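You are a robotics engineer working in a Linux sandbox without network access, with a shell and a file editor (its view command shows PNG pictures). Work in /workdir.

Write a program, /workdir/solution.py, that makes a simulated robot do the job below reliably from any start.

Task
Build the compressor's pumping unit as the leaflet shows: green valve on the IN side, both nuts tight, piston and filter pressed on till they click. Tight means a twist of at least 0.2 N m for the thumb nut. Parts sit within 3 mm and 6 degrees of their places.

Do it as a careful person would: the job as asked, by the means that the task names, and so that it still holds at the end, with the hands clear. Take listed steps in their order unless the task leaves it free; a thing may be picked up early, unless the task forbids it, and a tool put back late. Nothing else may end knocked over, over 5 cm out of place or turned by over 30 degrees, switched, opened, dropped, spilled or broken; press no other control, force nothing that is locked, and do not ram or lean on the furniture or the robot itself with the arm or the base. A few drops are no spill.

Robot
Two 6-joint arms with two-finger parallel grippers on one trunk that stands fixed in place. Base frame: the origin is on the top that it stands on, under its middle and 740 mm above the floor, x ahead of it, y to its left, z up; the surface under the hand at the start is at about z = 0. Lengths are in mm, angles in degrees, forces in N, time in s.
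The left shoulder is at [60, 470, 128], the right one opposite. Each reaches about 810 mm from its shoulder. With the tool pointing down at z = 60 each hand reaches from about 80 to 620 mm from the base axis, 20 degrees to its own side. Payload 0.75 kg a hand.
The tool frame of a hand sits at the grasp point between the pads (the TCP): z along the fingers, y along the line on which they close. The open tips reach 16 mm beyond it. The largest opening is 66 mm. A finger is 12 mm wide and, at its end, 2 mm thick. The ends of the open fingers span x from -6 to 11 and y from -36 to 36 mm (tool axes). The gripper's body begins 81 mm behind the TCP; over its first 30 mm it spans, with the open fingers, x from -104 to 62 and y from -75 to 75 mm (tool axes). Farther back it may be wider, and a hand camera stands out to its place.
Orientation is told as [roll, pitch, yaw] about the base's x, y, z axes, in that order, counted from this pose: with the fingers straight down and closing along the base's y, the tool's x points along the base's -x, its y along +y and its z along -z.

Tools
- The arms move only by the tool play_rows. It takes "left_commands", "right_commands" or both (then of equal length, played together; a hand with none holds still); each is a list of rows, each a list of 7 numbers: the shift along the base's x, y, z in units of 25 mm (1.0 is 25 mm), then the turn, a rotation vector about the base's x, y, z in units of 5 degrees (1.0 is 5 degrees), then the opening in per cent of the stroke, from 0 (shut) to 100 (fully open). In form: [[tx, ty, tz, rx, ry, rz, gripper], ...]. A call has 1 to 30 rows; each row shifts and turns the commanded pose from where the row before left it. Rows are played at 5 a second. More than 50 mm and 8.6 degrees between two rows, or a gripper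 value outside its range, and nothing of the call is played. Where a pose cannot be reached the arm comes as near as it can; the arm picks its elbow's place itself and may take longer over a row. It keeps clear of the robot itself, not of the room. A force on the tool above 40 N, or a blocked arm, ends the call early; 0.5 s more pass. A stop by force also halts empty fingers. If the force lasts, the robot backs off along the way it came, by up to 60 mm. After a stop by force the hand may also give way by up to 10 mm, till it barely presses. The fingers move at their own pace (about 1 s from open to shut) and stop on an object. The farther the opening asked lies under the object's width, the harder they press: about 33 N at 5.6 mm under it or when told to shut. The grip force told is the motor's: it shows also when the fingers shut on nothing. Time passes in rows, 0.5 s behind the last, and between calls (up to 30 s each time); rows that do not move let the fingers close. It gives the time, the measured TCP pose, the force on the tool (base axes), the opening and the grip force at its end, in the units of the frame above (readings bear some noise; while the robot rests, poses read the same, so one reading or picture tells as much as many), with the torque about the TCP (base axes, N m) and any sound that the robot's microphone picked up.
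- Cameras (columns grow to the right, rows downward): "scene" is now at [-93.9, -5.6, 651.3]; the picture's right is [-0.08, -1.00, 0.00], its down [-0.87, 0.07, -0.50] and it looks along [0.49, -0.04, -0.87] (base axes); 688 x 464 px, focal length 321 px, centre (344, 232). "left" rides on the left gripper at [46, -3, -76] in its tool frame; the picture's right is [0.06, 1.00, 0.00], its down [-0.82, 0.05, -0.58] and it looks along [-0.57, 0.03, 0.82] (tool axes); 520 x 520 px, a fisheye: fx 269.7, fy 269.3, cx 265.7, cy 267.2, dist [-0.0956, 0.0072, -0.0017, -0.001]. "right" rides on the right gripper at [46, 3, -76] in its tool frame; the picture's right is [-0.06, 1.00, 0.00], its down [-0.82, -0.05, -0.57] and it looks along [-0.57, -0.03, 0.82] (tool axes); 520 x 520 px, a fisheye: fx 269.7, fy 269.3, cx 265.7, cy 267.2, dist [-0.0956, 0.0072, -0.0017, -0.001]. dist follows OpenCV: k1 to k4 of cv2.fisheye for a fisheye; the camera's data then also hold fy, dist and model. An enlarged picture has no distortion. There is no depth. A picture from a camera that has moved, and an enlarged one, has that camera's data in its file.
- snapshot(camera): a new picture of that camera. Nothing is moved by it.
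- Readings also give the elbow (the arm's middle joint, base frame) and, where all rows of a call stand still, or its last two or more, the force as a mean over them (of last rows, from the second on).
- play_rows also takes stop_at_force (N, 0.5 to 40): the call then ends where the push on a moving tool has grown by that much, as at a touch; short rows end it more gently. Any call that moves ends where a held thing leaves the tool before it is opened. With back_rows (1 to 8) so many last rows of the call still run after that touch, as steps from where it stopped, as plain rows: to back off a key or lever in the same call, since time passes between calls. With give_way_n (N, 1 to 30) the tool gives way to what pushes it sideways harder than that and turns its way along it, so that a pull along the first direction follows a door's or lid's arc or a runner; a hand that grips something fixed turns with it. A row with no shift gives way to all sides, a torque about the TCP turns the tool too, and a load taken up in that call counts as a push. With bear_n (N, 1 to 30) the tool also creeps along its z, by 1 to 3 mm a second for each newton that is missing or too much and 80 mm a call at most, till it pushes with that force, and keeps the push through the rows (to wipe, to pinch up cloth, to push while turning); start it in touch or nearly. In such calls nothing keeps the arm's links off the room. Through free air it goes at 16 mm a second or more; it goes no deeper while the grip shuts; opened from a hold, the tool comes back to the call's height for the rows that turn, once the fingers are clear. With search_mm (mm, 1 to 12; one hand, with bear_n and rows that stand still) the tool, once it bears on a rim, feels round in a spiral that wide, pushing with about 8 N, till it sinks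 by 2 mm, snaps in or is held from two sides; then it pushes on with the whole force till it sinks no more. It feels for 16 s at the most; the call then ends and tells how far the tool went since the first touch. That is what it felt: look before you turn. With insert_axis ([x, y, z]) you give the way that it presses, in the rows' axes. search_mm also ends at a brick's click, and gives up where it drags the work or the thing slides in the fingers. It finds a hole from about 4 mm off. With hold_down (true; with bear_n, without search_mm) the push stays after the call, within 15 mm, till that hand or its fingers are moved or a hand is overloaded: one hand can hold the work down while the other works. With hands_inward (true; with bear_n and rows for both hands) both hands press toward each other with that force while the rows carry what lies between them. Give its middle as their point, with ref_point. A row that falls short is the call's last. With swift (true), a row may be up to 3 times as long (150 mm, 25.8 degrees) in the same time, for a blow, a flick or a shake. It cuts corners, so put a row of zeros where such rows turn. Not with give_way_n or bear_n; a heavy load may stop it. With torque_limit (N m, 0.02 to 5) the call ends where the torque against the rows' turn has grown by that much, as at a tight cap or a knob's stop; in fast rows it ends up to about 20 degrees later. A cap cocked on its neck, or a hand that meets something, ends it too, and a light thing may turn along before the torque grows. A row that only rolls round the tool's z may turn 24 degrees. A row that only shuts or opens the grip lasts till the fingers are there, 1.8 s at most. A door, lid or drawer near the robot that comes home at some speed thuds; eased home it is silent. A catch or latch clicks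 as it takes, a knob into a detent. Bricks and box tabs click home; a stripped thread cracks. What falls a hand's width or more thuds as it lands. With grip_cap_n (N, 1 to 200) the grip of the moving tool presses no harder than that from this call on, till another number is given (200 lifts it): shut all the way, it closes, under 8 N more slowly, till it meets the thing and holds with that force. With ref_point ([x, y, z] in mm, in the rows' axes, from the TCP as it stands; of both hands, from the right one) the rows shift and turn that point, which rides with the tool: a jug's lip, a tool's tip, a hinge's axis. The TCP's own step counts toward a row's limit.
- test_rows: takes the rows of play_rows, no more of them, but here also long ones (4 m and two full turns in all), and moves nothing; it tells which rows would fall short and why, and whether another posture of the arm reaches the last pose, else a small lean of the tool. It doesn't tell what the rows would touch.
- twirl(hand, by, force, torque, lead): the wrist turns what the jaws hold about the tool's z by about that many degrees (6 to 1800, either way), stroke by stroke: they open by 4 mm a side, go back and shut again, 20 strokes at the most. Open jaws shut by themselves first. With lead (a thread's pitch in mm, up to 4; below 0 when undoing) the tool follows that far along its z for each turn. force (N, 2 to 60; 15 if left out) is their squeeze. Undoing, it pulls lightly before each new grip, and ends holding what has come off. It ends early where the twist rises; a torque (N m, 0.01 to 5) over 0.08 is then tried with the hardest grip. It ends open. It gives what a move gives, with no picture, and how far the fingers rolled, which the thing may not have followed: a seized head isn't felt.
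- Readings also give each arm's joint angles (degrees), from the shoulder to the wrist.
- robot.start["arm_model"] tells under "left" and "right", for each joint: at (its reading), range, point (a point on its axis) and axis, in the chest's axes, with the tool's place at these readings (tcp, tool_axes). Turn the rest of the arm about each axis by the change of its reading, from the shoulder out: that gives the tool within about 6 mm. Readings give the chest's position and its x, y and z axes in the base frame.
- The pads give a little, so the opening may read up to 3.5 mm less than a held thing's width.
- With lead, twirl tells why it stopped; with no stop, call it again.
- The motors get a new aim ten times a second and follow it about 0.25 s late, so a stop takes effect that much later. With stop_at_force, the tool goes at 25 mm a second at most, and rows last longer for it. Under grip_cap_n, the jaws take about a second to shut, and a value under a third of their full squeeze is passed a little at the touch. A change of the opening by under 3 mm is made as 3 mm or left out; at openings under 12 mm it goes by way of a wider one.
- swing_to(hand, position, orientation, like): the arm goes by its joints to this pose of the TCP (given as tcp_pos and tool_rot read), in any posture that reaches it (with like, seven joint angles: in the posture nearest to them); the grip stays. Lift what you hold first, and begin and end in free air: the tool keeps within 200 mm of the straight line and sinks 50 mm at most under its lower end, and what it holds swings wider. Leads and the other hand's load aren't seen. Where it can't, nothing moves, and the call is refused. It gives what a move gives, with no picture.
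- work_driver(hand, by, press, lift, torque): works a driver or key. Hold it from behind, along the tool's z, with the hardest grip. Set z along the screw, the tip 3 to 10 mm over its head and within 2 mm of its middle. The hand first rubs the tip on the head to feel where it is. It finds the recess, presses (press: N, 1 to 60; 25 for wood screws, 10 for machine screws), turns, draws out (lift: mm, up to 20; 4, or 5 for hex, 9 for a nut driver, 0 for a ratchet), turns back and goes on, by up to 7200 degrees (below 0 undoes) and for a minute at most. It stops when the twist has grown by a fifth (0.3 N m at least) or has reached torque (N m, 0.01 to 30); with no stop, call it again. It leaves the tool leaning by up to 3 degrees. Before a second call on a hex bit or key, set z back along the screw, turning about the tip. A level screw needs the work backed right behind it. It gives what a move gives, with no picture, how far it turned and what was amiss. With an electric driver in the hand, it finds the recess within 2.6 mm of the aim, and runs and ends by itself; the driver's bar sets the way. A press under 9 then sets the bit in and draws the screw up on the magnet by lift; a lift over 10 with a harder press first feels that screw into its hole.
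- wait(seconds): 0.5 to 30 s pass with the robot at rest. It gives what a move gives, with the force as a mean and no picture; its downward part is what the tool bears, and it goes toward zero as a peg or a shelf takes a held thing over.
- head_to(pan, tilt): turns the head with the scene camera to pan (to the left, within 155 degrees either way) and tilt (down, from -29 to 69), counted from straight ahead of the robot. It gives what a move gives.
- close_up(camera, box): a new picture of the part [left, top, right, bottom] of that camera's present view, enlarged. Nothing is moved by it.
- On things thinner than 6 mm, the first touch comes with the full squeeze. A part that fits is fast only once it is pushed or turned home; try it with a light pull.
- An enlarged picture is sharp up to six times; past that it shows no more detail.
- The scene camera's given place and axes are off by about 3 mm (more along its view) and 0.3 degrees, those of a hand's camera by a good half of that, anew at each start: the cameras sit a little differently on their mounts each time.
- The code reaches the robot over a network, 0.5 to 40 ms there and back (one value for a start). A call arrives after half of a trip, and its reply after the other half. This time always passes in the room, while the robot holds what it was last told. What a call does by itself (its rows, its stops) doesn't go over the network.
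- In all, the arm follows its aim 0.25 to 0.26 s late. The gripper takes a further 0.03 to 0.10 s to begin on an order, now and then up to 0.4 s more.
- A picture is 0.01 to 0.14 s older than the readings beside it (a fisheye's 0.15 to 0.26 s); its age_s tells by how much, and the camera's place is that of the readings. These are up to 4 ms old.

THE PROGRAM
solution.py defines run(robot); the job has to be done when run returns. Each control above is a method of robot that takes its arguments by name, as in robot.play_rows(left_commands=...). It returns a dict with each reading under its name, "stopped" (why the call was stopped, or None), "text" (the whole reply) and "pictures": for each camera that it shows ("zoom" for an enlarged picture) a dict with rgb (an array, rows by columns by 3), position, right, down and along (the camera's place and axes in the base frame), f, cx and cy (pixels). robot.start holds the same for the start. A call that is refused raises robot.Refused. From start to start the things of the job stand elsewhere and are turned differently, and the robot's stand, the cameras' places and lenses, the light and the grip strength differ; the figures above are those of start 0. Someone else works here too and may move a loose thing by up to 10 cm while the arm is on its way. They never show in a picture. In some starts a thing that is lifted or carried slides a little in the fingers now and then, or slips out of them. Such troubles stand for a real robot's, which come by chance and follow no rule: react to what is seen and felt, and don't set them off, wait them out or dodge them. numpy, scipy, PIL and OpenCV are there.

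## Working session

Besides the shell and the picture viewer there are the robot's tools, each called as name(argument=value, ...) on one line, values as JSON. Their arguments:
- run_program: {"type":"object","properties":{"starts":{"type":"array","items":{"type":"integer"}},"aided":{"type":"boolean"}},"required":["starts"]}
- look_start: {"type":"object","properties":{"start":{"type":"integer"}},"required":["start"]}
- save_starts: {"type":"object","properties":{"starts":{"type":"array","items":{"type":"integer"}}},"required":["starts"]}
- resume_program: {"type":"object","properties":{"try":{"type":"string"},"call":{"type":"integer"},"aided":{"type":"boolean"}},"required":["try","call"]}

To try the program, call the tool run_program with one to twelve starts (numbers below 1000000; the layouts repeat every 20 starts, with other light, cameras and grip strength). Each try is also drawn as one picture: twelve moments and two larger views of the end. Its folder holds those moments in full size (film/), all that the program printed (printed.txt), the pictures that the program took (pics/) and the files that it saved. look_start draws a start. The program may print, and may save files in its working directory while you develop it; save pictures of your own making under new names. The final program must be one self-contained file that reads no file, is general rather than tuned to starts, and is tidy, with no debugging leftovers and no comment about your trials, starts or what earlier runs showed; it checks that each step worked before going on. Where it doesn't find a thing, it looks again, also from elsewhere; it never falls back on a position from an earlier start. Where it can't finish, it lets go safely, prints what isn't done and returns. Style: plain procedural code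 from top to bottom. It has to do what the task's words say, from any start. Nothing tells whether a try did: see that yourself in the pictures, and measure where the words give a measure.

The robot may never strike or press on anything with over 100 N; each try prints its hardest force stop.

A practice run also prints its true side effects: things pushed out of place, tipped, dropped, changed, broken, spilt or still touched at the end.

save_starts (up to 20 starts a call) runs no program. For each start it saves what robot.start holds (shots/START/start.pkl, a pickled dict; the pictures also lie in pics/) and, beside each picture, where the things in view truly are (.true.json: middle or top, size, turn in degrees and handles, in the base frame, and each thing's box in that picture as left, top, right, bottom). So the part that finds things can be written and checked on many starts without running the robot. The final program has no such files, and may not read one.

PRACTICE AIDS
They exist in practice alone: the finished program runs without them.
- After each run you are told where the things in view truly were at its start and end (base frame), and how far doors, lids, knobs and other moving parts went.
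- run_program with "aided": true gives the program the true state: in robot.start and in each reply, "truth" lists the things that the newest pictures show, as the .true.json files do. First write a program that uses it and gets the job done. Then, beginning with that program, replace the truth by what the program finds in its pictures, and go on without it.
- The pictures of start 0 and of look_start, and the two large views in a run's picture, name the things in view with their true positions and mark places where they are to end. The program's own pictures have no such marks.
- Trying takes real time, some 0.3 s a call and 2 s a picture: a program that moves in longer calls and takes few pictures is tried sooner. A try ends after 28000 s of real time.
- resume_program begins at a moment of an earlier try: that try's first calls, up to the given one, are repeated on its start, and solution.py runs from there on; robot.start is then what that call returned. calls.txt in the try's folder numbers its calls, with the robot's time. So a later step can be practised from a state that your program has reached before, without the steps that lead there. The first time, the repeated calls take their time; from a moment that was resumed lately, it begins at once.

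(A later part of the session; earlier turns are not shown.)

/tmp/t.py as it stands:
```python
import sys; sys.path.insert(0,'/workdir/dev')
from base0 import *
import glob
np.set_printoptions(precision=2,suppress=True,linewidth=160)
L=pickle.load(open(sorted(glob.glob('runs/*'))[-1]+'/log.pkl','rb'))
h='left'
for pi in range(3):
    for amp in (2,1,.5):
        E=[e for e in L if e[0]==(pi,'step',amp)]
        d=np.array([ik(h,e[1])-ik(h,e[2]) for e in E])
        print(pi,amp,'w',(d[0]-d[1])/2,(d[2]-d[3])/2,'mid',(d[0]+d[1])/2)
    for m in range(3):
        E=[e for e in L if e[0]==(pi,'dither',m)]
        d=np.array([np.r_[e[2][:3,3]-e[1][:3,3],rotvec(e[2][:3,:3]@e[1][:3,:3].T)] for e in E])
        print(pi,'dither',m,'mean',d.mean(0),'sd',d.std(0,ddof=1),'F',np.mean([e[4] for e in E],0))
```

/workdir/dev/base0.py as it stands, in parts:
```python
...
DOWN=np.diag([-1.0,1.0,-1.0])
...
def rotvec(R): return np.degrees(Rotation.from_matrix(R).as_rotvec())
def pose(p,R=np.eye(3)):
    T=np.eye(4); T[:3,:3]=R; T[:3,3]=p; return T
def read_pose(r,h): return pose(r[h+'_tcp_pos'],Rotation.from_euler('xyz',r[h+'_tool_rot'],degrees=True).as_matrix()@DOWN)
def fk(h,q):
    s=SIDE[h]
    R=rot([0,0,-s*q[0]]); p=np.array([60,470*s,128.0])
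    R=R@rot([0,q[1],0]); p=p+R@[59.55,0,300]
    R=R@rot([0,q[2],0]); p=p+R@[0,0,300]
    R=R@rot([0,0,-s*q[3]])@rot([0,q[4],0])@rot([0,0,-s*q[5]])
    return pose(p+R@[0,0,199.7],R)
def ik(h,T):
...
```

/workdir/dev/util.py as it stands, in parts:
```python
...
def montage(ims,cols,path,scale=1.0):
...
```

run_program(starts=[0])

```text
start 0: the program ran to its end; ended at 224 s after 111 calls; force stops 0; side effects: none; picture: runs/008_start0/film.png
truly, at the start (base frame, mm): cylinder liner middle [447.0, 167.0, 25.0], turned 58.0 degrees; finned cylinder middle [386.0, 326.0, 23.0], turned 18.0 degrees; valve plate middle [451.0, -27.0, 5.0], turned -94.0 degrees; inlet valve middle [116.0, -75.0, 10.0], turned 42.0 degrees; outlet valve middle [219.0, -205.0, 10.0], turned -43.0 degrees; cylinder head middle [205.0, -332.0, 18.0], turned -13.0 degrees; black spacer middle [298.0, -91.0, 4.0], turned -96.0 degrees; black spacer middle [463.0, -229.0, 4.0], turned -155.0 degrees; piston middle [268.0, 235.0, 14.0], turned 77.0 degrees; thumb nut middle [272.0, -201.0, 7.0], turned 159.0 degrees; thumb nut middle [211.0, -28.0, 7.0], turned -103.0 degrees; intake filter middle [203.0, -82.0, 15.0], turned -14.0 degrees; pump crankcase middle [330.0, 30.0, 81.0], turned -90.0 degrees; leaflet middle [626.0, 60.0, 133.0], turned -97.0 degrees
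truly, at the end (base frame, mm): cylinder liner middle [447.0, 167.0, 25.0], turned 58.0 degrees; finned cylinder middle [386.0, 326.0, 23.0], turned 18.0 degrees; valve plate middle [451.0, -27.0, 5.0], turned -94.0 degrees; inlet valve middle [116.0, -75.0, 10.0], turned 42.0 degrees; outlet valve middle [219.0, -205.0, 10.0], turned -43.0 degrees; cylinder head middle [205.0, -332.0, 18.0], turned -13.0 degrees; black spacer middle [298.0, -91.0, 4.0], turned -96.0 degrees; black spacer middle [463.0, -229.0, 4.0], turned -155.0 degrees; piston middle [268.0, 235.0, 14.0], turned 77.0 degrees; thumb nut middle [272.0, -201.0, 7.0], turned 159.0 degrees; thumb nut middle [211.0, -28.0, 7.0], turned -103.0 degrees; intake filter middle [203.0, -82.0, 15.0], turned -14.0 degrees; pump crankcase middle [330.0, 30.0, 81.0], turned -90.0 degrees; pressure gauge middle [290.0, 673.0, 43.0], turned -90.0 degrees; regulator bonnet middle [405.0, 670.0, 32.0], turned -90.0 degrees; leaflet middle [626.0, 60.0, 133.0], turned -97.0 degrees
```

```bash
cd /workdir; python3 /tmp/t.py | sed 's/  */ /g'
```

```text
0 2 w [-0.03 0.84 0.16 0.17 0.36 -0. ] [-0.07 0.82 -0.27 0.19 0.13 -0.17] mid [ 0.58 -1.48 1.68 -1.24 -1.92 0.33]
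0 1 w [-0.03 0.96 -0.92 0.25 0.53 -0.04] [ 0.06 0.87 -0.38 0.13 0.14 0.02] mid [ 0.54 -1.96 2.9 -1.29 -2.39 0.38]
0 0.5 w [ 0.12 0.52 -0.22 0.15 0.42 0.02] [-0.01 0.55 -0.29 0.27 0.12 -0.08] mid [ 0.44 -1.75 2.66 -1.14 -2.18 0.24]
0 dither 0 mean [ 0.7 -0.18 -3.42 0.53 1.87 -0.02] sd [0.5 0.3 2.07 0.1 0.15 0.05] F [ 1.28 -1.92 0.28]
0 dither 1 mean [ 1.38 -0.2 -3.65 0.6 1.88 0.06] sd [0.21 0.74 2.7 0.42 0.22 0.13] F [ 2.05 -3.62 1.27]
0 dither 2 mean [ 0.95 0.1 -1.75 0.47 1.75 0.08] sd [0.47 0.93 2.39 0.1 0.19 0.09] F [-2.58 4.18 -2.33]
1 2 w [ 0.09 0.98 0.13 0.2 0.38 -0.09] [-0. 0.6 -0.14 0.22 0.28 -0.07] mid [ 0.6 -0.95 1.2 -1.13 -1.5 0.61]
1 1 w [ 0.03 0.66 -0.06 0.26 0.16 0.01] [ 0.1 0.64 -0.26 0.12 0.03 -0.11] mid [ 0.56 -0.78 0.75 -1.24 -1.57 0.52]
1 0.5 w [ 0.05 0.51 0.14 0.16 0.03 -0.08] [ 0.1 0.47 -0.36 0.17 0.27 0.08] mid [ 0.55 -0.58 0.56 -1.12 -1.26 0.69]
1 dither 0 mean [ 0.6 1. -0.9 0.5 1.62 -0.14] sd [0.59 0.78 0.84 0.14 0.13 0.06] F [ 0.32 -0.15 -0.33]
1 dither 1 mean [ 0.95 1.03 -1.6 0.6 1.62 -0.04] sd [0.38 0.79 2.46 0.25 0.1 0.06] F [ 1. -1.97 0.38]
1 dither 2 mean [ 1.28 0.9 -3.23 0.88 1.85 -0.01] sd [0.78 0.73 2.23 0.25 0.06 0.09] F [ 1.18 -2.12 -1.25]
2 2 w [ 0.07 0.57 0.36 0.45 0.32 -0.01] [ 0.14 0.47 -0.43 0.11 0.18 0.01] mid [ 0.39 0.99 0.03 -0.07 -0.75 0.43]
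2 1 w [ 0.2 0.65 -0.11 0.17 0.37 0.14] [-0.07 0.51 -0.49 0.17 0.24 0.01] mid [ 0.62 1.09 -0.54 -0.25 -0.65 0.51]
2 0.5 w [ 0.03 0.47 0.28 0.27 0.18 -0.16] [ 0.07 0.41 -0.39 0.27 0.27 -0.02] mid [ 0.69 1.17 -0.39 -0.17 -0.57 0.87]
2 dither 0 mean [ 0.03 2.67 4.7 -0.28 -0.12 -0.15] sd [0.62 0.34 0.5 0.13 0.1 0.06] F [ 0.72 -1.35 -0.45]
2 dither 1 mean [-0.3 2.95 4.62 -0.2 -0.1 0.02] sd [0.5 0.64 0.63 0.08 0.14 0.22] F [-0.15 -0.3 -0.27]
2 dither 2 mean [-0.12 3.47 4.1 -0.18 -0.05 0.1 ] sd [0.9 0.66 0.94 0.13 0.17 0.14] F [-1.3 0.78 -1.45]
```

```bash
cd /workdir; cat > /tmp/t.py <<'E'
import sys; sys.path.insert(0,'/workdir/dev')
from base0 import *
import glob
np.set_printoptions(precision=2,suppress=True,linewidth=160)
L=pickle.load(open('runs/008_start0/log.pkl','rb'))
h='left'
def jac(h,q):
    T=fk(h,q); J=[]
    for i in range(6):
        U=fk(h,q+np.eye(6)[i]*0.01); J.append(np.r_[(U[:3,3]-T[:3,3])/1000,np.radians(rotvec(U[:3,:3]@T[:3,:3].T))]/np.radians(0.01))
    return np.array(J).T
st=pickle.load(open('shots/0/start.pkl','rb')); R0=read_pose(st,h)
for dz in (6,):
  for pi in range(3):
    E=[e for e in L if e[0][0]==pi]
    def truecmd(C): return pose(C[:3,3]+[0,0,dz],C[:3,:3]@R0[:3,:3].T@DOWN)
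    d=np.array([ik(h,truecmd(e[1]))-ik(h,e[2]) for e in E]); tau=np.array([-jac(h,e[3]).T@np.r_[e[4],e[5]] for e in E])
    out=[]
    for j in range(6):
        A=np.c_[tau[:,j],np.ones(len(E))]; c=np.linalg.lstsq(A,d[:,j],rcond=None)[0]
        out.append([c[0],c[1],np.std(d[:,j]-A@c),d[:,j].std(),np.percentile(tau[:,j],5),np.percentile(tau[:,j],95)])
    print(pi,E[0][3]); print(np.array(out).T)
E
python3 /tmp/t.py
```

```text
0 [ 57.9  37.3  38.2   1.1 105.7 -31.6]
[[-0.1  -0.03  0.06  1.03  0.01 -0.24]
 [ 0.19 -1.39  0.73 -0.29 -0.79  0.4 ]
 [ 0.09  0.65  0.53  0.14  0.33  0.15]
 [ 0.09  0.65  0.55  0.17  0.33  0.15]
 [-0.39 -2.   -3.35 -0.13 -2.68 -0.03]
 [ 0.44  1.55  3.62  0.16  3.29  0.03]]
1 [ 59.7  19.5  68.9   1.3  93.6 -30. ]
[[ 0.05  0.13  0.12  0.77 -0.02  0.22]
 [ 0.23 -0.89 -0.02 -0.19 -0.51  0.59]
 [ 0.12  0.56  0.28  0.15  0.25  0.12]
 [ 0.12  0.56  0.35  0.17  0.25  0.12]
 [-0.28 -1.69 -2.66 -0.16 -1.64 -0.05]
 [ 0.34  0.64  2.84  0.21  2.12  0.04]]
2 [ 44.6 -10.8 128.5   0.3  62.1  44.1]
[[ 0.47  0.26  0.25  0.47 -0.05  0.76]
 [ 0.45 -0.17 -0.08  0.01 -0.42  0.71]
 [ 0.17  0.35  0.21  0.19  0.23  0.23]
 [ 0.19  0.38  0.4   0.2   0.24  0.23]
 [-0.29 -1.18 -2.04 -0.15 -0.86 -0.04]
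 [ 0.18  0.76  2.1   0.18  1.2   0.05]]
```

```bash
mkdir -p /workdir/dev/src && cd /workdir/dev && cat > src/10_geometry.py <<'E'
from types import SimpleNamespace

import cv2
import numpy as np
from scipy.optimize import least_squares
from scipy.spatial.transform import Rotation

# ---------------------------------------------------------------- poses and kinematics
# Lengths are in mm, angles in degrees; a pose is a 4 x 4 matrix.

SIDE = {"left": 1.0, "right": -1.0}
DOWN = np.diag([-1.0, 1.0, -1.0])
UP = np.array([0.0, 0.0, 1.0])
ELBOW_OFFSET, LINK, WRIST_TO_TCP = 59.55, 300.0, 199.7
inv = np.linalg.inv
norm = np.linalg.norm


def rot(vector):
    return cv2.Rodrigues(np.radians(np.asarray(vector, float)))[0]


def rotvec(matrix):
    return np.degrees(Rotation.from_matrix(matrix).as_rotvec())


def pose(position=(0, 0, 0), matrix=np.eye(3)):
    T = np.eye(4)
    T[:3, :3], T[:3, 3] = matrix, position
    return T


def screw(six):
    """The pose of a shift and a rotation vector."""
    return pose(six[:3], rot(six[3:]))


def shifted(T, by):
    return pose(T[:3, 3] + by, T[:3, :3])


def apply(T, points):
    return np.asarray(points, float) @ T[:3, :3].T + T[:3, 3]


def unit(v):
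    return v / (norm(v, axis=-1, keepdims=True) + 1e-12)


def angle_between(a, b):
    return np.degrees(np.arctan2(norm(np.cross(a, b)), np.dot(a, b)))


def shoulder(hand):
    return np.array([60.0, 470.0 * SIDE[hand], 128.0])


def forward(hand, q):
    """The tool's pose at six joint angles."""
    s = SIDE[hand]
    R = rot([0, 0, -s * q[0]]) @ rot([0, q[1], 0])
    p = shoulder(hand) + R @ [ELBOW_OFFSET, 0, LINK]
    R = R @ rot([0, q[2], 0])
    p = p + R @ [0, 0, LINK]
    R = R @ rot([0, 0, -s * q[3]]) @ rot([0, q[4], 0]) @ rot([0, 0, -s * q[5]])
    return pose(p + R @ [0, 0, WRIST_TO_TCP], R)


def inverse(hand, T):
    """The elbow-up joint angles for a tool pose; out of reach, those of the stretched arm."""
    s = SIDE[hand]
    wrist = T[:3, 3] - WRIST_TO_TCP * T[:3, 2] - shoulder(hand)
    upper, d = np.hypot(ELBOW_OFFSET, LINK), norm(wrist)
    azimuth = np.degrees(np.arctan2(wrist[1], wrist[0]))
    slope = np.degrees(np.arctan2(np.hypot(*wrist[:2]), wrist[2]))
    a = np.degrees(np.arccos(min(1, (upper ** 2 + d * d - LINK ** 2) / (2 * upper * d))))
    b = np.degrees(np.arccos(min(1, (LINK ** 2 + d * d - upper ** 2) / (2 * LINK * d))))
    q2 = slope - a - np.degrees(np.arctan2(ELBOW_OFFSET, LINK))
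    M = (rot([0, 0, azimuth]) @ rot([0, slope + b, 0])).T @ T[:3, :3]
    q4, q5, q6 = np.degrees([np.arctan2(M[1, 2], M[0, 2]), np.arccos(np.clip(M[2, 2], -1, 1)),
                             np.arctan2(M[2, 1], -M[2, 0])])
    return np.array([-s * azimuth, q2, slope + b - q2, -s * q4, q5, -s * q6])


def tool_pose(position, yaw, lean=0.0):
    """Fingers down, turned by yaw, their tips leaning away from the camera's side by lean."""
    return pose(position, rot([0, 0, yaw]) @ rot([0, -lean, 0]) @ DOWN)


E
cat > src/20_arm.py <<'E'
# ---------------------------------------------------------------- arms
# The readings come from the motors. w.error[hand] holds what makes them true: six joint
# offsets, the pose of the arm's foot, and the pose of the camera on its mount.

STROKE = 66.0


def call(w, name, **arguments):
    """Calls the robot and keeps the newest readings."""
    reply = getattr(w.robot, name)(**arguments)
    if "left_tcp_pos" in reply:
        w.now = reply
    return reply


def read_pose(w, hand):
    turn = Rotation.from_euler("xyz", w.now[hand + "_tool_rot"], degrees=True).as_matrix()
    return pose(w.now[hand + "_tcp_pos"], turn @ DOWN)


def read_joints(w, hand):
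    return np.delete(np.array(w.now[hand + "_joint angles"], float), 2)


def correction(hand, q, error):
    """What carries a pose that was read at the joint angles q into the true one."""
    return screw(error[6:12]) @ forward(hand, q + error[:6]) @ inv(forward(hand, q))


def true_pose(w, hand):
    return correction(hand, read_joints(w, hand), w.error[hand]) @ read_pose(w, hand)


def joints_for(w, hand, T):
    """The joint readings at which the tool truly has the pose T."""
    return inverse(hand, inv(screw(w.error[hand][6:12])) @ T) - w.error[hand][:6]


def route(hand, start, goal, step=30.0):
    """Poses from start to goal on an arc round the shoulder, each within a row's limit of the last."""
    qa, qb = inverse(hand, start), inverse(hand, goal)
    a, b = start[:3, 3] - shoulder(hand), goal[:3, 3] - shoulder(hand)
    polar = np.array([[np.hypot(*v[:2]), np.arctan2(v[1], v[0]), v[2]] for v in (a, b)])

    def at(t):
        r, azimuth, z = polar[0] + t * (polar[1] - polar[0])
        position = shoulder(hand) + [r * np.cos(azimuth), r * np.sin(azimuth), z]
        return pose(position, forward(hand, qa + t * (qb - qa))[:3, :3])

    probe = [at(t) for t in np.linspace(0, 1, 9)]
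    rate = max(max(norm(B[:3, 3] - A[:3, 3]) / step, norm(rotvec(B[:3, :3] @ A[:3, :3].T)) / 7.5)
               for A, B in zip(probe, probe[1:]))
    rows = max(1, int(np.ceil(8 * rate - 0.01)))
    return [at(k / rows) for k in range(1, rows)] + [goal]


def play(w, hand, path, rest=0, **options):
    """Plays the steps between the poses of a path, then rows that stand still. Returns the reply."""
    grip = 100.0 * w.opening[hand] / STROKE
    rows = [[*(B[:3, 3] - A[:3, 3]) / 25, *rotvec(B[:3, :3] @ A[:3, :3].T) / 5, grip]
            for A, B in zip(path, path[1:])]
    rows = [[float(v) for v in row] for row in rows + [[0, 0, 0, 0, 0, 0, grip]] * rest]
    for first in range(0, len(rows), 30):
        reply = call(w, "play_rows", **{hand + "_commands": rows[first:first + 30]}, **options)
        if reply["stopped"]:
            break
    return reply


def move(w, hand, *goals, step=30.0, rest=0, **options):
    """Moves the tool through true poses."""
    path = [read_pose(w, hand)]
    for goal in goals:
        path += route(hand, path[-1], forward(hand, joints_for(w, hand, goal)), step)
    return play(w, hand, path, rest, **options)


def set_opening(w, hand, width, **options):
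    w.opening[hand] = float(np.clip(width, 0, STROKE))
    return play(w, hand, [], rest=1, **options)


E
cat > src/30_cameras.py <<'E'
# ---------------------------------------------------------------- cameras

MAP_CORNER, MAP_SIZE = np.array([-130, -620]), (740, 1240)


def view_of(w, camera, picture):
    """A picture with its camera's true pose."""
    u, _, v = np.linalg.svd(np.column_stack([picture[k] for k in ("right", "down", "along")]))
    given = pose(picture["position"], u @ v)
    view = SimpleNamespace(rgb=picture["rgb"], given=given, pose=given, dist=picture.get("dist"),
                           focal=np.array([picture["f"], picture.get("fy", picture["f"])]),
                           centre=np.array([picture["cx"], picture["cy"]]) - 0.5, hand=None)
    if camera in SIDE:
        view.hand, view.joints = camera, read_joints(w, camera)
        view.opening, view.read_tool = w.now[camera + "_opening"], read_pose(w, camera)
        set_true_pose(w, view)
    return view


def set_true_pose(w, view):
    error = w.error[view.hand]
    fix = correction(view.hand, view.joints, error)
    view.pose, view.tool = fix @ view.given @ screw(error[12:]), fix @ view.read_tool


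def project(view, points):
    p = (np.asarray(points, float) - view.pose[:3, 3]) @ view.pose[:3, :3]
    if view.dist is None:
        return view.centre + view.focal * p[..., :2] / np.maximum(p[..., 2:], 1e-3)
    r = norm(p[..., :2], axis=-1, keepdims=True) + 1e-9
    theta = np.arctan2(r, p[..., 2:])
    bent = theta * np.polyval([*view.dist[::-1], 1], np.minimum(theta, 1.3) ** 2)
    return view.centre + view.focal * p[..., :2] * bent / r


def in_picture(view, pixels, margin=2):
    height, width = view.rgb.shape[:2]
    inside = np.all((pixels >= margin) & (pixels <= np.array([width, height]) - 1 - margin), axis=-1)
    if view.dist is not None:
        inside &= norm(pixels - view.centre, axis=-1) < 252 - margin
    return inside


def snapshot(w, camera):
    w.wide[camera] = view_of(w, camera, call(w, "snapshot", camera=camera)["pictures"][camera])
    return w.wide[camera]


def wide_view(w, camera):
    """The camera's whole view as it stands now, without a new picture."""
    view = SimpleNamespace(**vars(w.wide[camera]))
    if camera in SIDE:
        view.pose = true_pose(w, camera) @ inv(view.read_tool) @ view.given @ screw(w.error[camera][12:])
    return view


def close_up(w, camera, points, margin=0.0):
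    """An enlarged picture that takes in these points and a margin of pixels round them."""
    view = wide_view(w, camera)
    pixels, size = project(view, points), np.array(view.rgb.shape[1::-1])
    if camera in SIDE:
        offset = pixels - view.centre
        pixels = view.centre + unit(offset) * np.minimum(norm(offset, axis=1, keepdims=True), 200)
    low = np.clip(pixels.min(0) - margin, 0, size - 20)
    high = np.clip(pixels.max(0) + margin, low + 20, size)
    reply = call(w, "close_up", camera=camera, box=[int(v) for v in (*low, *high)])
    return view_of(w, camera, reply["pictures"]["zoom"])


def flatten(views):
    """Lays pictures from one place onto the bench, a pixel for each mm; rows run along x."""
    x, y = np.meshgrid(*(MAP_CORNER[k] + np.arange(MAP_SIZE[k]) for k in (0, 1)), indexing="ij")
    grid = np.dstack([x, y, 0 * x])
    rgb, seen = np.zeros((*MAP_SIZE, 3), np.uint8), np.zeros(MAP_SIZE, bool)
    for view in views:
        pixels = project(view, grid).astype(np.float32)
        inside = in_picture(view, pixels)
        rgb[inside] = cv2.remap(view.rgb, pixels, None, cv2.INTER_LINEAR)[inside]
        seen |= inside
    eye = views[0].pose[:3, 3]
    if views[0].hand:
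        seen &= np.hypot(x - eye[0], y - eye[1]) < 1.3 * eye[2]
    return SimpleNamespace(rgb=rgb, seen=seen, eye=eye)


def survey_picture(w):
    """The bench as the head's camera sees it, put together from enlarged tiles."""
    view = snapshot(w, "scene")
    outline = project(view, [[x, y, 0] for x in (-70, 570) for y in (-520, 520)])
    size = np.array(view.rgb.shape[1::-1])
    low, high = np.maximum(outline.min(0), 0), np.minimum(outline.max(0), size)
    tile = (high - low) / [3, 2]
    tiles = [view]
    for cell in np.ndindex(3, 2):
        box = [*np.maximum(low + tile * cell - 3, 0), *np.minimum(low + tile * cell + tile + 3, size)]
        reply = call(w, "close_up", camera="scene", box=[int(v) for v in box])
        tiles.append(view_of(w, "scene", reply["pictures"]["zoom"]))
    return flatten(tiles)


# ---------------------------------------------------------------- calibration on the wood's grain

ERROR_SPREAD = np.array([2, 0.7, 0.7, 3, 2, 3] + [7, 7, 7, 0.5, 0.5, 1] + [1.5, 1.5, 3, 0.2, 0.2, 0.2])


def blur(image, sigma):
    return cv2.GaussianBlur(image, (0, 0), sigma)


def tones(rgb):
    """Log brightness, redness against blue, and greenness against both."""
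    r, g, b = np.moveaxis(np.log(rgb.astype(np.float32) + 4), -1, 0)
    return np.dstack([(r + g + b) / 3, r - b, g - (r + b) / 2])


def wood_tone(tone, seen):
    light = seen & (tone[..., 0] > np.median(tone[seen, 0]) - 0.5)
    return np.median(tone[light], axis=0)


def grain(flat):
    """The fine pattern of the bare wood in a flattened picture, and where that wood is."""
    tone = tones(flat.rgb)
    off = blur(tone, 1.5) - wood_tone(tone, flat.seen)
    wood = flat.seen & (off[..., 0] > -0.8) & (abs(off[..., 1]) < 0.2) & (abs(off[..., 2]) < 0.08)
    wood = cv2.erode(wood.astype(np.uint8), np.ones((7, 7))).astype(np.float32)
    fine, coarse = (blur(tone[..., 0] * wood, s) / (blur(wood, s) + 1e-3) for s in (1.5, 6))
    return np.clip(fine - coarse, -0.08, 0.08) * wood, wood


def grain_matches(w, view, reach):
    """Pairs of bench points: where a patch seems to lie in the view, and where it lies on the map."""
    (pattern, wood), (known, known_wood) = grain(flatten([view])), w.grain
    half, pairs = 28, []
    for i in range(half + reach, MAP_SIZE[0] - half - reach, 20):
        for j in range(half + reach, MAP_SIZE[1] - half - reach, 20):
            patch = np.s_[i - half:i + half + 1, j - half:j + half + 1]
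            if wood[patch].mean() < 0.6 or known_wood[patch].mean() < 0.6:
                continue
            area = known[i - half - reach:i + half + reach + 1, j - half - reach:j + half + reach + 1]
            score = cv2.matchTemplate(area, pattern[patch], cv2.TM_CCOEFF_NORMED)
            a, b = np.unravel_index(score.argmax(), score.shape)
            if score[a, b] > 0.4 and 0 < min(a, b) and max(a, b) < 2 * reach:
                shift = [a + peak_offset(*score[a - 1:a + 2, b]), b + peak_offset(*score[a, b - 1:b + 2])]
                pairs.append([[i, j], np.add([i, j], shift) - reach])
    return np.array(pairs, float).reshape(-1, 2, 2) + MAP_CORNER


def peak_offset(before, at, after):
    return 0.5 * (before - after) / np.minimum(before - 2 * at + after, -1e-9)


def locate_camera(w, view, reaches):
    """The pose of a hand's camera from the grain that it sees, or None."""
    view = SimpleNamespace(**vars(view))
    for reach in reaches:
        pairs = grain_matches(w, view, reach)
        if len(pairs) < 15:
            return None
        eye = view.pose[:3, 3]
        rays = np.column_stack([pairs[:, 0], np.zeros(len(pairs))]) - eye

        def misses(x):
            d, o = rays @ rot(x[3:]).T, eye + x[:3]
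            return (((o - d * o[2] / d[:, 2:])[:, :2] - pairs[:, 1]) * [1, 0.5]).ravel()

        fit = least_squares(misses, np.zeros(6), loss="soft_l1")
        fit = least_squares(misses, fit.x, loss="cauchy", f_scale=1.0 if reach > 10 else 0.3)
        view.pose = pose(eye + fit.x[:3], rot(fit.x[3:]) @ view.pose[:3, :3])
    return view.pose if np.median(abs(fit.fun)) < 0.4 else None


def fit_errors(w, hand):
    """Fits the arm's errors to all of its sightings; the newest counts most."""
    sightings = w.sightings[hand]

    def misses(error):
        out = [error / ERROR_SPREAD]
        for k, (view, found) in enumerate(sightings):
            T = correction(hand, view.joints, error) @ view.given @ screw(error[12:])
            weight = 2.5 if k == len(sightings) - 1 else 1.0
            out += [weight * (T[:3, 3] - found[:3, 3]) / 0.6, weight * rotvec(T[:3, :3] @ found[:3, :3].T) / 0.15]
        if hand in w.mount:
            out.append((error[12:15] - w.mount[hand]) / 0.03)
        return np.concatenate(out)

    w.error[hand] = least_squares(misses, w.error[hand], loss="soft_l1", f_scale=3, max_nfev=15).x


def sight(w, hand):
    """Takes a wide picture, improves the arm's calibration by it, and returns it."""
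    view = snapshot(w, hand)
    found = locate_camera(w, view, (36, 6, 3) if len(w.sightings[hand]) < 4 else (8, 3))
    if found is not None:
        w.sightings[hand].append((view, found))
        fit_errors(w, hand)
        set_true_pose(w, view)
    return view


E
cat > exp3.py <<'E'
import pickle
def new_world(robot):
    w = SimpleNamespace(robot=robot, now=robot.start, opening={h: STROKE for h in SIDE}, error={h: np.zeros(18) for h in SIDE},
                        sightings={h: [] for h in SIDE}, mount={}, wide={})
    for c, p in robot.start["pictures"].items(): w.wide[c] = view_of(w, c, p)
    return w
def run(robot):
    np.set_printoptions(precision=2,suppress=True,linewidth=160)
    w=new_world(robot); V=[]
    truth={t['name']:t for t in robot.start['truth']}
    park={h:tool_pose([250,470*SIDE[h],300],0) for h in SIDE}
    for h in SIDE: move(w,h,park[h])
    call(w,'head_to',pan=0,tilt=62)
    flat=survey_picture(w); w.grain=grain(flat)
    tips=np.array([[x,y,z] for x in(-8,18) for y in(-40,40) for z in (0,18)])
    def via(h,T):
        C=true_pose(w,h); z=max(C[2,3],T[2,3],215)
        move(w,h,shifted(C,UP*(z-C[2,3])),shifted(T,UP*(z-T[2,3]+10)),T,rest=2)
    for h in SIDE:
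        s=SIDE[h]
        for p,yaw,lean in (([280,330,200],0,0),([300,150,230],-90,20),([160,200,200],-150,0),([230,60,230],-60,-10),([330,250,150],40,0)):
            move(w,h,tool_pose([p[0],p[1]*s,p[2]],yaw*s,lean),rest=2); v=sight(w,h); print(h,len(w.sightings[h]),w.error[h])
        spot=[330,450*s,0] if s<0 else [160,180,0]
        via(h,tool_pose(np.add(spot,[0,0,60]),0))
        for o in (66,40,20,6):
            set_opening(w,h,o); play(w,h,[],rest=2); V.append(('fingers',h,close_up(w,h,apply(true_pose(w,h),tips))))
        set_opening(w,h,66); sight(w,h)
        r=move(w,h,tool_pose(np.add(spot,[0,0,0]),0),step=5,stop_at_force=12,rest=0); print(r['stopped'],true_pose(w,h)[:3,3],r[h+'_ft_force'])
        play(w,h,[],rest=2); v=snapshot(w,h); V.append(('touch',h,v)); print(true_pose(w,h)[:3,3])
        names=['cylinder liner','finned cylinder','piston','valve plate','pump crankcase'] if s>0 else ['inlet valve','cylinder head','thumb nut','intake filter','black spacer']
        for n in names:
            t=truth[n]; c=np.array(t['centre']); top=t['foot_top_z'][1]
            if n=='black spacer': c=np.array([298,-91,4.])
            if n=='thumb nut': c=np.array([272,-201,7.])
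            rad=max(t['size'][:2])*0.6+3 if n!='intake filter' else 30
            box=np.array([[c[0]+rad*np.cos(a),c[1]+rad*np.sin(a),z] for a in np.arange(8)*np.pi/4 for z in (0,top)])
            for yaw,back in ((0,20),(-70,10),(-130,50)):
                d=rot([0,0,yaw*s])@[1,0,0]
                T=tool_pose(np.r_[c[:2],max(top+45,110 if n in('black spacer','valve plate') else 85)]-d*(back-20),yaw*s,10 if n=='valve plate' else 0)
                if inverse(h,T)[2]<25: print('skip',n,yaw); continue
                if yaw==0: via(h,T)
                else: move(w,h,T,rest=2)
                wide=sight(w,h)
                z=close_up(w,h,box); V.append((n,h,z,wide,w.sightings[h][-1][1] if w.sightings[h][-1][0] is wide else None))
                if n=='pump crankcase':
                    z=close_up(w,h,[[c[0]+a,c[1]+b,zz] for a in(-25,25) for b in(-40,40) for zz in(60,165)]); V.append((n,h,z,wide,V[-1][4]))
        via(h,park[h])
    pickle.dump((V,w.error,flat),open('log.pkl','wb'))
E
cat src/[123]0*.py exp3.py > ../solution.py; cd ..; python3 -c "import solution"
```

```text
(no output)
```

run_program(starts=[0], aided=true)

```text
start 0: the program ran to its end; ended at 224 s after 153 calls; force stops 0; side effects: none; picture: runs/009_start0/film.png
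truly, at the start (base frame, mm): cylinder liner middle [447.0, 167.0, 25.0], turned 58.0 degrees; finned cylinder middle [386.0, 326.0, 23.0], turned 18.0 degrees; valve plate middle [451.0, -27.0, 5.0], turned -94.0 degrees; inlet valve middle [116.0, -75.0, 10.0], turned 42.0 degrees; outlet valve middle [219.0, -205.0, 10.0], turned -43.0 degrees; cylinder head middle [205.0, -332.0, 18.0], turned -13.0 degrees; black spacer middle [298.0, -91.0, 4.0], turned -96.0 degrees; black spacer middle [463.0, -229.0, 4.0], turned -155.0 degrees; piston middle [268.0, 235.0, 14.0], turned 77.0 degrees; thumb nut middle [272.0, -201.0, 7.0], turned 159.0 degrees; thumb nut middle [211.0, -28.0, 7.0], turned -103.0 degrees; intake filter middle [203.0, -82.0, 15.0], turned -14.0 degrees; pump crankcase middle [330.0, 30.0, 81.0], turned -90.0 degrees; leaflet middle [626.0, 60.0, 133.0], turned -97.0 degrees
truly, at the end (base frame, mm): cylinder liner middle [447.0, 167.0, 25.0], turned 58.0 degrees; finned cylinder middle [386.0, 326.0, 23.0], turned 18.0 degrees; valve plate middle [451.0, -27.0, 5.0], turned -94.0 degrees; inlet valve middle [116.0, -75.0, 10.0], turned 42.0 degrees; outlet valve middle [219.0, -205.0, 10.0], turned -43.0 degrees; cylinder head middle [205.0, -332.0, 18.0], turned -13.0 degrees; black spacer middle [298.0, -91.0, 4.0], turned -96.0 degrees; black spacer middle [463.0, -229.0, 4.0], turned -155.0 degrees; piston middle [268.0, 235.0, 14.0], turned 77.0 degrees; thumb nut middle [272.0, -201.0, 7.0], turned 159.0 degrees; thumb nut middle [211.0, -28.0, 7.0], turned -103.0 degrees; intake filter middle [203.0, -82.0, 15.0], turned -14.0 degrees; pressure gauge middle [290.0, 673.0, 43.0], turned -90.0 degrees; regulator bonnet middle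 [405.0, 670.0, 32.0], turned -90.0 degrees; wooden stand middle [290.0, 725.0, 11.0], turned -90.0 degrees; blue coupler middle [290.0, 777.0, 34.0], turned -90.0 degrees
left 1 [ 2.01 -0.04  0.07 -2.6  -0.7   0.3  -4.6  -3.68 -2.83  0.08 -0.17  0.2  -0.16 -0.24 -0.12 -0.02  0.01  0.01]
left 2 [ 1.23  0.32  0.2  -2.56 -1.31 -0.74 -5.66 -7.03 -2.15  0.32 -0.24  0.49  1.1  -0.5  -0.19  0.11 -0.07 -0.06]
left 3 [ 1.44  0.17  0.19 -2.68 -1.21 -0.42 -5.23 -7.64 -2.23  0.2  -0.15  0.36  1.76 -1.   -1.08  0.12 -0.02 -0.04]
left 4 [  0.95  -0.23  -0.27  -2.83  -0.46  -1.    -6.08 -10.33  -3.3    0.19   0.02   0.57   1.29  -1.84   1.75   0.08  -0.09  -0.08]
left 5 [ 1.21 -0.31  0.29 -2.82 -1.04 -0.75 -5.96 -9.58 -2.09  0.25  0.1   0.5   1.88 -1.27  0.41  0.13 -0.08 -0.08]
stopped in row 13 (left hand): the force on the tool changed by as much as was asked; the commanded pose now lies on the row's line, as far along as the tool got [162.09 178.41  17.32] [0.9, -2.7, 2.7]
[162.09 178.41  17.42]
skip valve plate 0
skip valve plate -70
skip valve plate -130
right 1 [ 1.1  -0.11  0.08 -3.57 -1.08 -0.49 -3.95  0.16 -3.76  0.07 -0.16 -0.37  0.01 -0.25  0.09 -0.02 -0.   -0.01]
right 2 [ 1.72  0.65 -0.48 -3.07 -1.62 -0.31 -6.22 -5.23 -3.77 -0.29 -0.03 -0.7  -0.24  0.19  2.27 -0.16 -0.15 -0.1 ]
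right 3 [ 1.64  1.05 -0.57 -3.26 -1.5  -0.29 -6.37 -3.01 -3.67 -0.   -0.32 -0.71 -1.06  1.18  1.03 -0.13 -0.06 -0.02]
right 4 [ 1.28  0.67 -0.65 -3.17 -0.96 -0.62 -6.13 -1.42 -5.2  -0.05 -0.34 -0.73 -0.85  1.04  2.4  -0.12 -0.1  -0.06]
right 5 [ 1.55  0.59 -0.05 -3.3  -1.62 -0.51 -6.48 -2.04 -2.27 -0.1  -0.17 -0.73 -1.5   1.12  1.98 -0.16 -0.09 -0.04]
stopped in row 14 (right hand): the force on the tool changed by as much as was asked; the commanded pose now lies on the row's line, as far along as the tool got [ 331.42 -450.05   13.29] [-0.2, 0.6, 1.7]
[ 331.22 -450.07   13.29]
```

```bash
cd /workdir; cp solution.py dev/sol_exp3.py; python3 -c "
import sys; sys.path.insert(0,'dev')
from util import *
V,err,flat=pickle.load(open('runs/009_start0/log.pkl','rb'))
for i,v in enumerate(V): print(i,v[0],v[1],v[2].focal[0],end='; ')
montage([V[i][2].rgb for i in (0,1,2,5,6,8,9,11)],4,'/tmp/a.png',0.66)
ids=[i for i,v in enumerate(V) if v[0] not in('fingers','touch') and i>12]
montage([V[i][2].rgb for i in ids],5,'/tmp/b.png',0.52)
"
```

```text
0 fingers left 496.2; 1 fingers left 496.2; 2 fingers left 496.2; 3 fingers left 496.2; 4 touch left 269.7; 5 cylinder liner left 1097.4; 6 cylinder liner left 1106.2; 7 cylinder liner left 1121.7; 8 finned cylinder left 508.3; 9 finned cylinder left 442.5; 10 finned cylinder left 563.2; 11 piston left 1463.7; 12 piston left 1479.6; 13 piston left 1584.5; 14 pump crankcase left 161.1; 15 pump crankcase left 635.5; 16 pump crankcase left 250.4; 17 pump crankcase left 588.7; 18 pump crankcase left 242.9; 19 pump crankcase left 624.7; 20 fingers right 488.7; 21 fingers right 488.7; 22 fingers right 488.7; 23 fingers right 488.7; 24 touch right 269.7; 25 inlet valve right 1939.8; 26 inlet valve right 1939.8; 27 inlet valve right 1939.8;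 28 cylinder head right 464.8; 29 cylinder head right 455.3; 30 cylinder head right 583.0; 31 thumb nut right 1886.5; 32 thumb nut right 1868.1; 33 thumb nut right 1939.8; 34 intake filter right 1059.8; 35 intake filter right 1035.9; 36 intake filter right 1159.7; 37 black spacer right 1939.8; 38 black spacer right 1939.8; 39 black spacer right 1939.8; 
```

View /tmp/a.png

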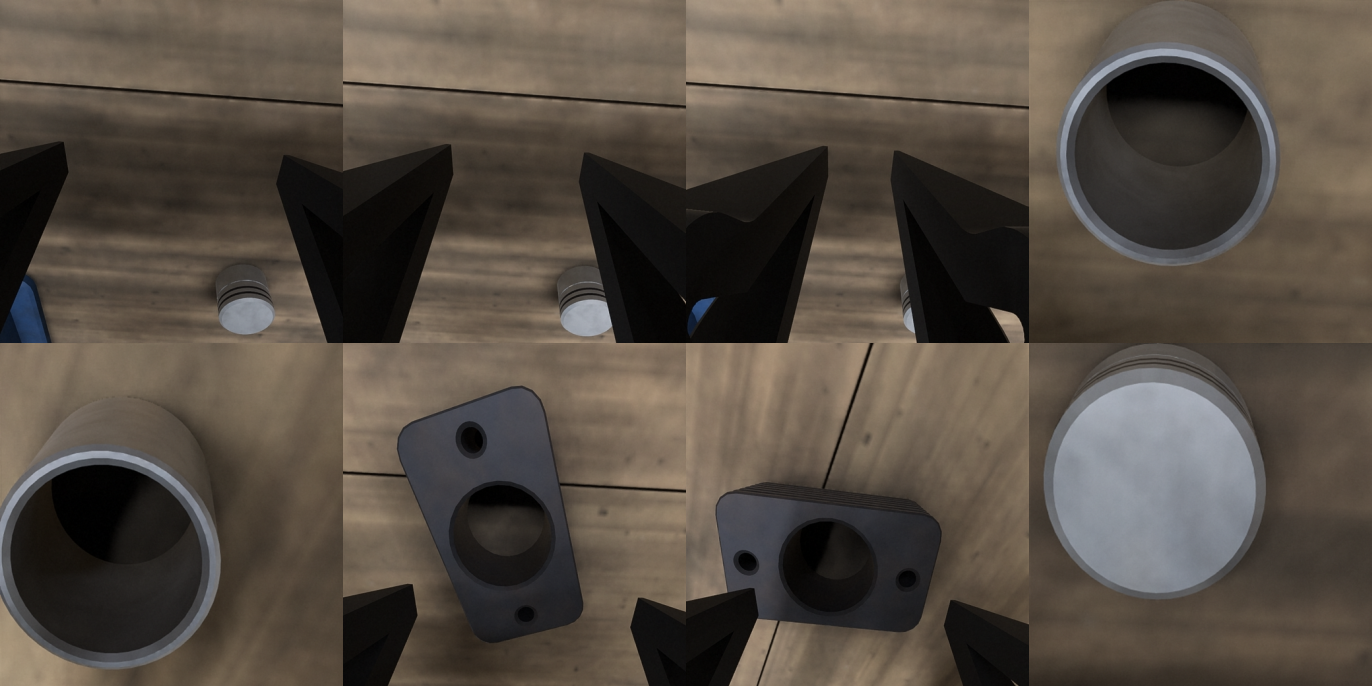

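View /tmp/b.png

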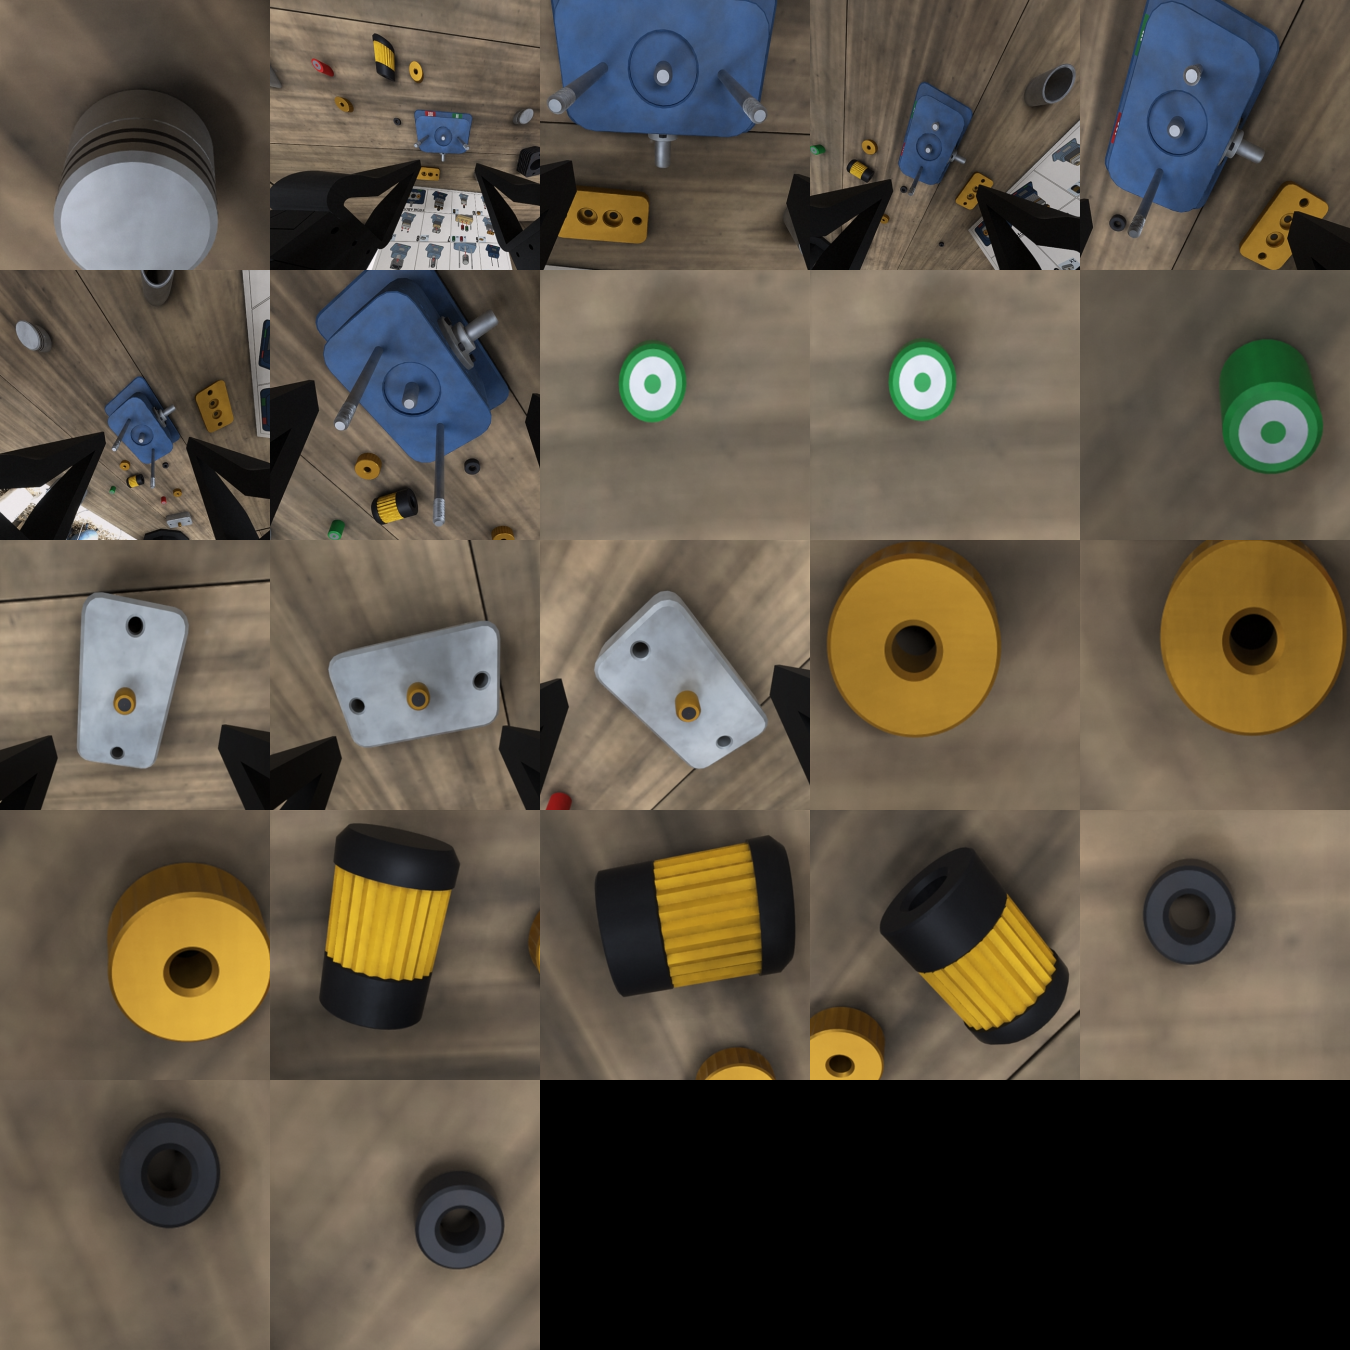

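```bash
cd /workdir; cat > dev/meas.py <<'E'
import sys; sys.path.insert(0,'/workdir/dev')
from util import *
from sol_exp3 import *
from scipy.optimize import minimize
from scipy.ndimage import map_coordinates
from scipy.signal import find_peaks
np.set_printoptions(precision=2,suppress=True,linewidth=160)
V,err,flat=pickle.load(open('runs/009_start0/log.pkl','rb'))
def getview(i):
    v=V[i][2]; wide=V[i][3]; found=V[i][4]
    if found is not None: v.pose=found@inv(wide.given)@v.given
    return v
def samp(v,X):
    u=project(v,X); L=np.log(v.rgb.astype(float)+12)
    return np.stack([map_coordinates(L[...,c],[u[...,1],u[...,0]],order=1,mode='nearest') for c in range(3)],-1)
def radial(v,c,z,rmax):
    a=np.linspace(0,2*np.pi,72,endpoint=False); r=np.arange(0.5,rmax,0.05)
    X=np.stack([c[0]+r[:,None]*np.cos(a),c[1]+r[:,None]*np.sin(a),z+0*r[:,None]*a],-1)
    S=samp(v,X); g=norm(S[3:]-S[:-3],axis=-1); return r[:-3]+0.075,np.minimum(g,0.15).mean(1)
def centre(v,c0,z,rmax,rng=10):
    f=lambda c:-(radial(v,c,z,rmax)[1]**3).sum()
    best=min(([c0[0]+a,c0[1]+b] for a in np.arange(-rng,rng+.1,0.7) for b in np.arange(-rng,rng+.1,0.7)),key=f)
    return minimize(f,best,method='Nelder-Mead',options=dict(initial_simplex=np.array(best)+[[0,0],[.3,0],[0,.3]])).x
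if __name__=='__main__':
  for ids,c0,z,rmax in (((5,6,7),(441,160),50,21),((11,12,13),(262,228),28,17),((25,27),(110,-80),20,9),((31,32,33),(266,-206),13,14),((37,38,39),(292,-96),8,9),((8,9,10),(380,319),46,23)):
    for i in ids:
        v=getview(i); c=centre(v,c0,z,rmax,4); r,g=radial(v,c,z,rmax); p,_=find_peaks(g,height=0.03,prominence=0.015)
        print(i,V[i][0],c,'eye',v.pose[:3,3]-[*c,z],' '.join('%.2f(%d)'%(r[k],g[k]*100) for k in p))
E
time python3 dev/meas.py
```

```text
5 cylinder liner [437.09 160.44] eye [-38.49   4.04 120.21] 12.93(6) 15.53(14) 16.78(8) 17.78(7) 18.58(13)
6 cylinder liner [432.64 165.4 ] eye [ -0.98  36.94 115.82] 0.78(10) 2.38(9) 3.48(11) 6.38(8) 7.43(7) 9.28(7) 10.18(6) 11.28(6)
7 cylinder liner [438.16 160.84] eye [ 58.05  61.47 111.56] 1.58(5) 15.48(15) 17.13(7) 18.38(10)
11 piston [260.52 227.5 ] eye [-33.7    3.47 139.29] 13.73(6) 14.23(7) 15.28(15)
12 piston [260.84 228.88] eye [ -4.3   42.7  130.89] 12.78(4) 15.23(9) 16.08(8)
13 piston [264.97 231.69] eye [ 54.06  58.87 127.87] 10.38(3) 12.73(5) 14.43(8) 16.13(4)
25 inlet valve [109.41 -80.77] eye [-19.01  -0.92 277.66] 1.93(15) 5.48(15) 6.98(15) 7.98(15)
27 inlet valve [109.35 -80.65] eye [ 53.34 -48.55 144.67] 1.98(15) 5.48(15) 7.03(13) 7.53(7) 8.38(6)
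31 thumb nut [ 265.1  -205.91] eye [-33.91   7.7  153.75] 3.28(15) 4.33(15) 12.38(15) 12.98(15)
32 thumb nut [ 264.87 -206.32] eye [ -7.44 -26.16 145.36] 1.08(10) 3.28(15) 4.38(13) 12.33(13) 12.98(13)
33 thumb nut [ 265.33 -206.33] eye [ 53.55 -48.9  141.23] 3.28(15) 4.08(8) 12.78(13)
37 black spacer [290.48 -96.44] eye [-37.07   8.49 186.39] 3.58(10) 4.53(15) 7.38(15) 7.98(14)
38 black spacer [290.24 -96.98] eye [ -6.36 -26.66 173.49] 2.48(6) 3.53(13) 4.53(14) 7.33(13) 7.98(14) 8.63(6)
39 black spacer [290.09 -96.99] eye [ 58.16 -47.15 168.66] 3.23(10) 4.53(15) 7.33(15)
8 finned cylinder [376.62 317.58] eye [-34.79   5.31 134.98] 5.88(3) 12.78(4) 18.73(9) 20.63(13)
9 finned cylinder [376.75 317.76] eye [ -4.55  42.23 119.69] 2.88(5) 4.98(5) 18.53(9) 20.53(14)
10 finned cylinder [377.35 318.36] eye [ 54.06  64.14 116.17] 1.08(6) 2.03(6) 7.38(5) 18.78(14) 21.38(5)
real	0m17.916s
user	0m13.735s
sys	0m4.346s
```

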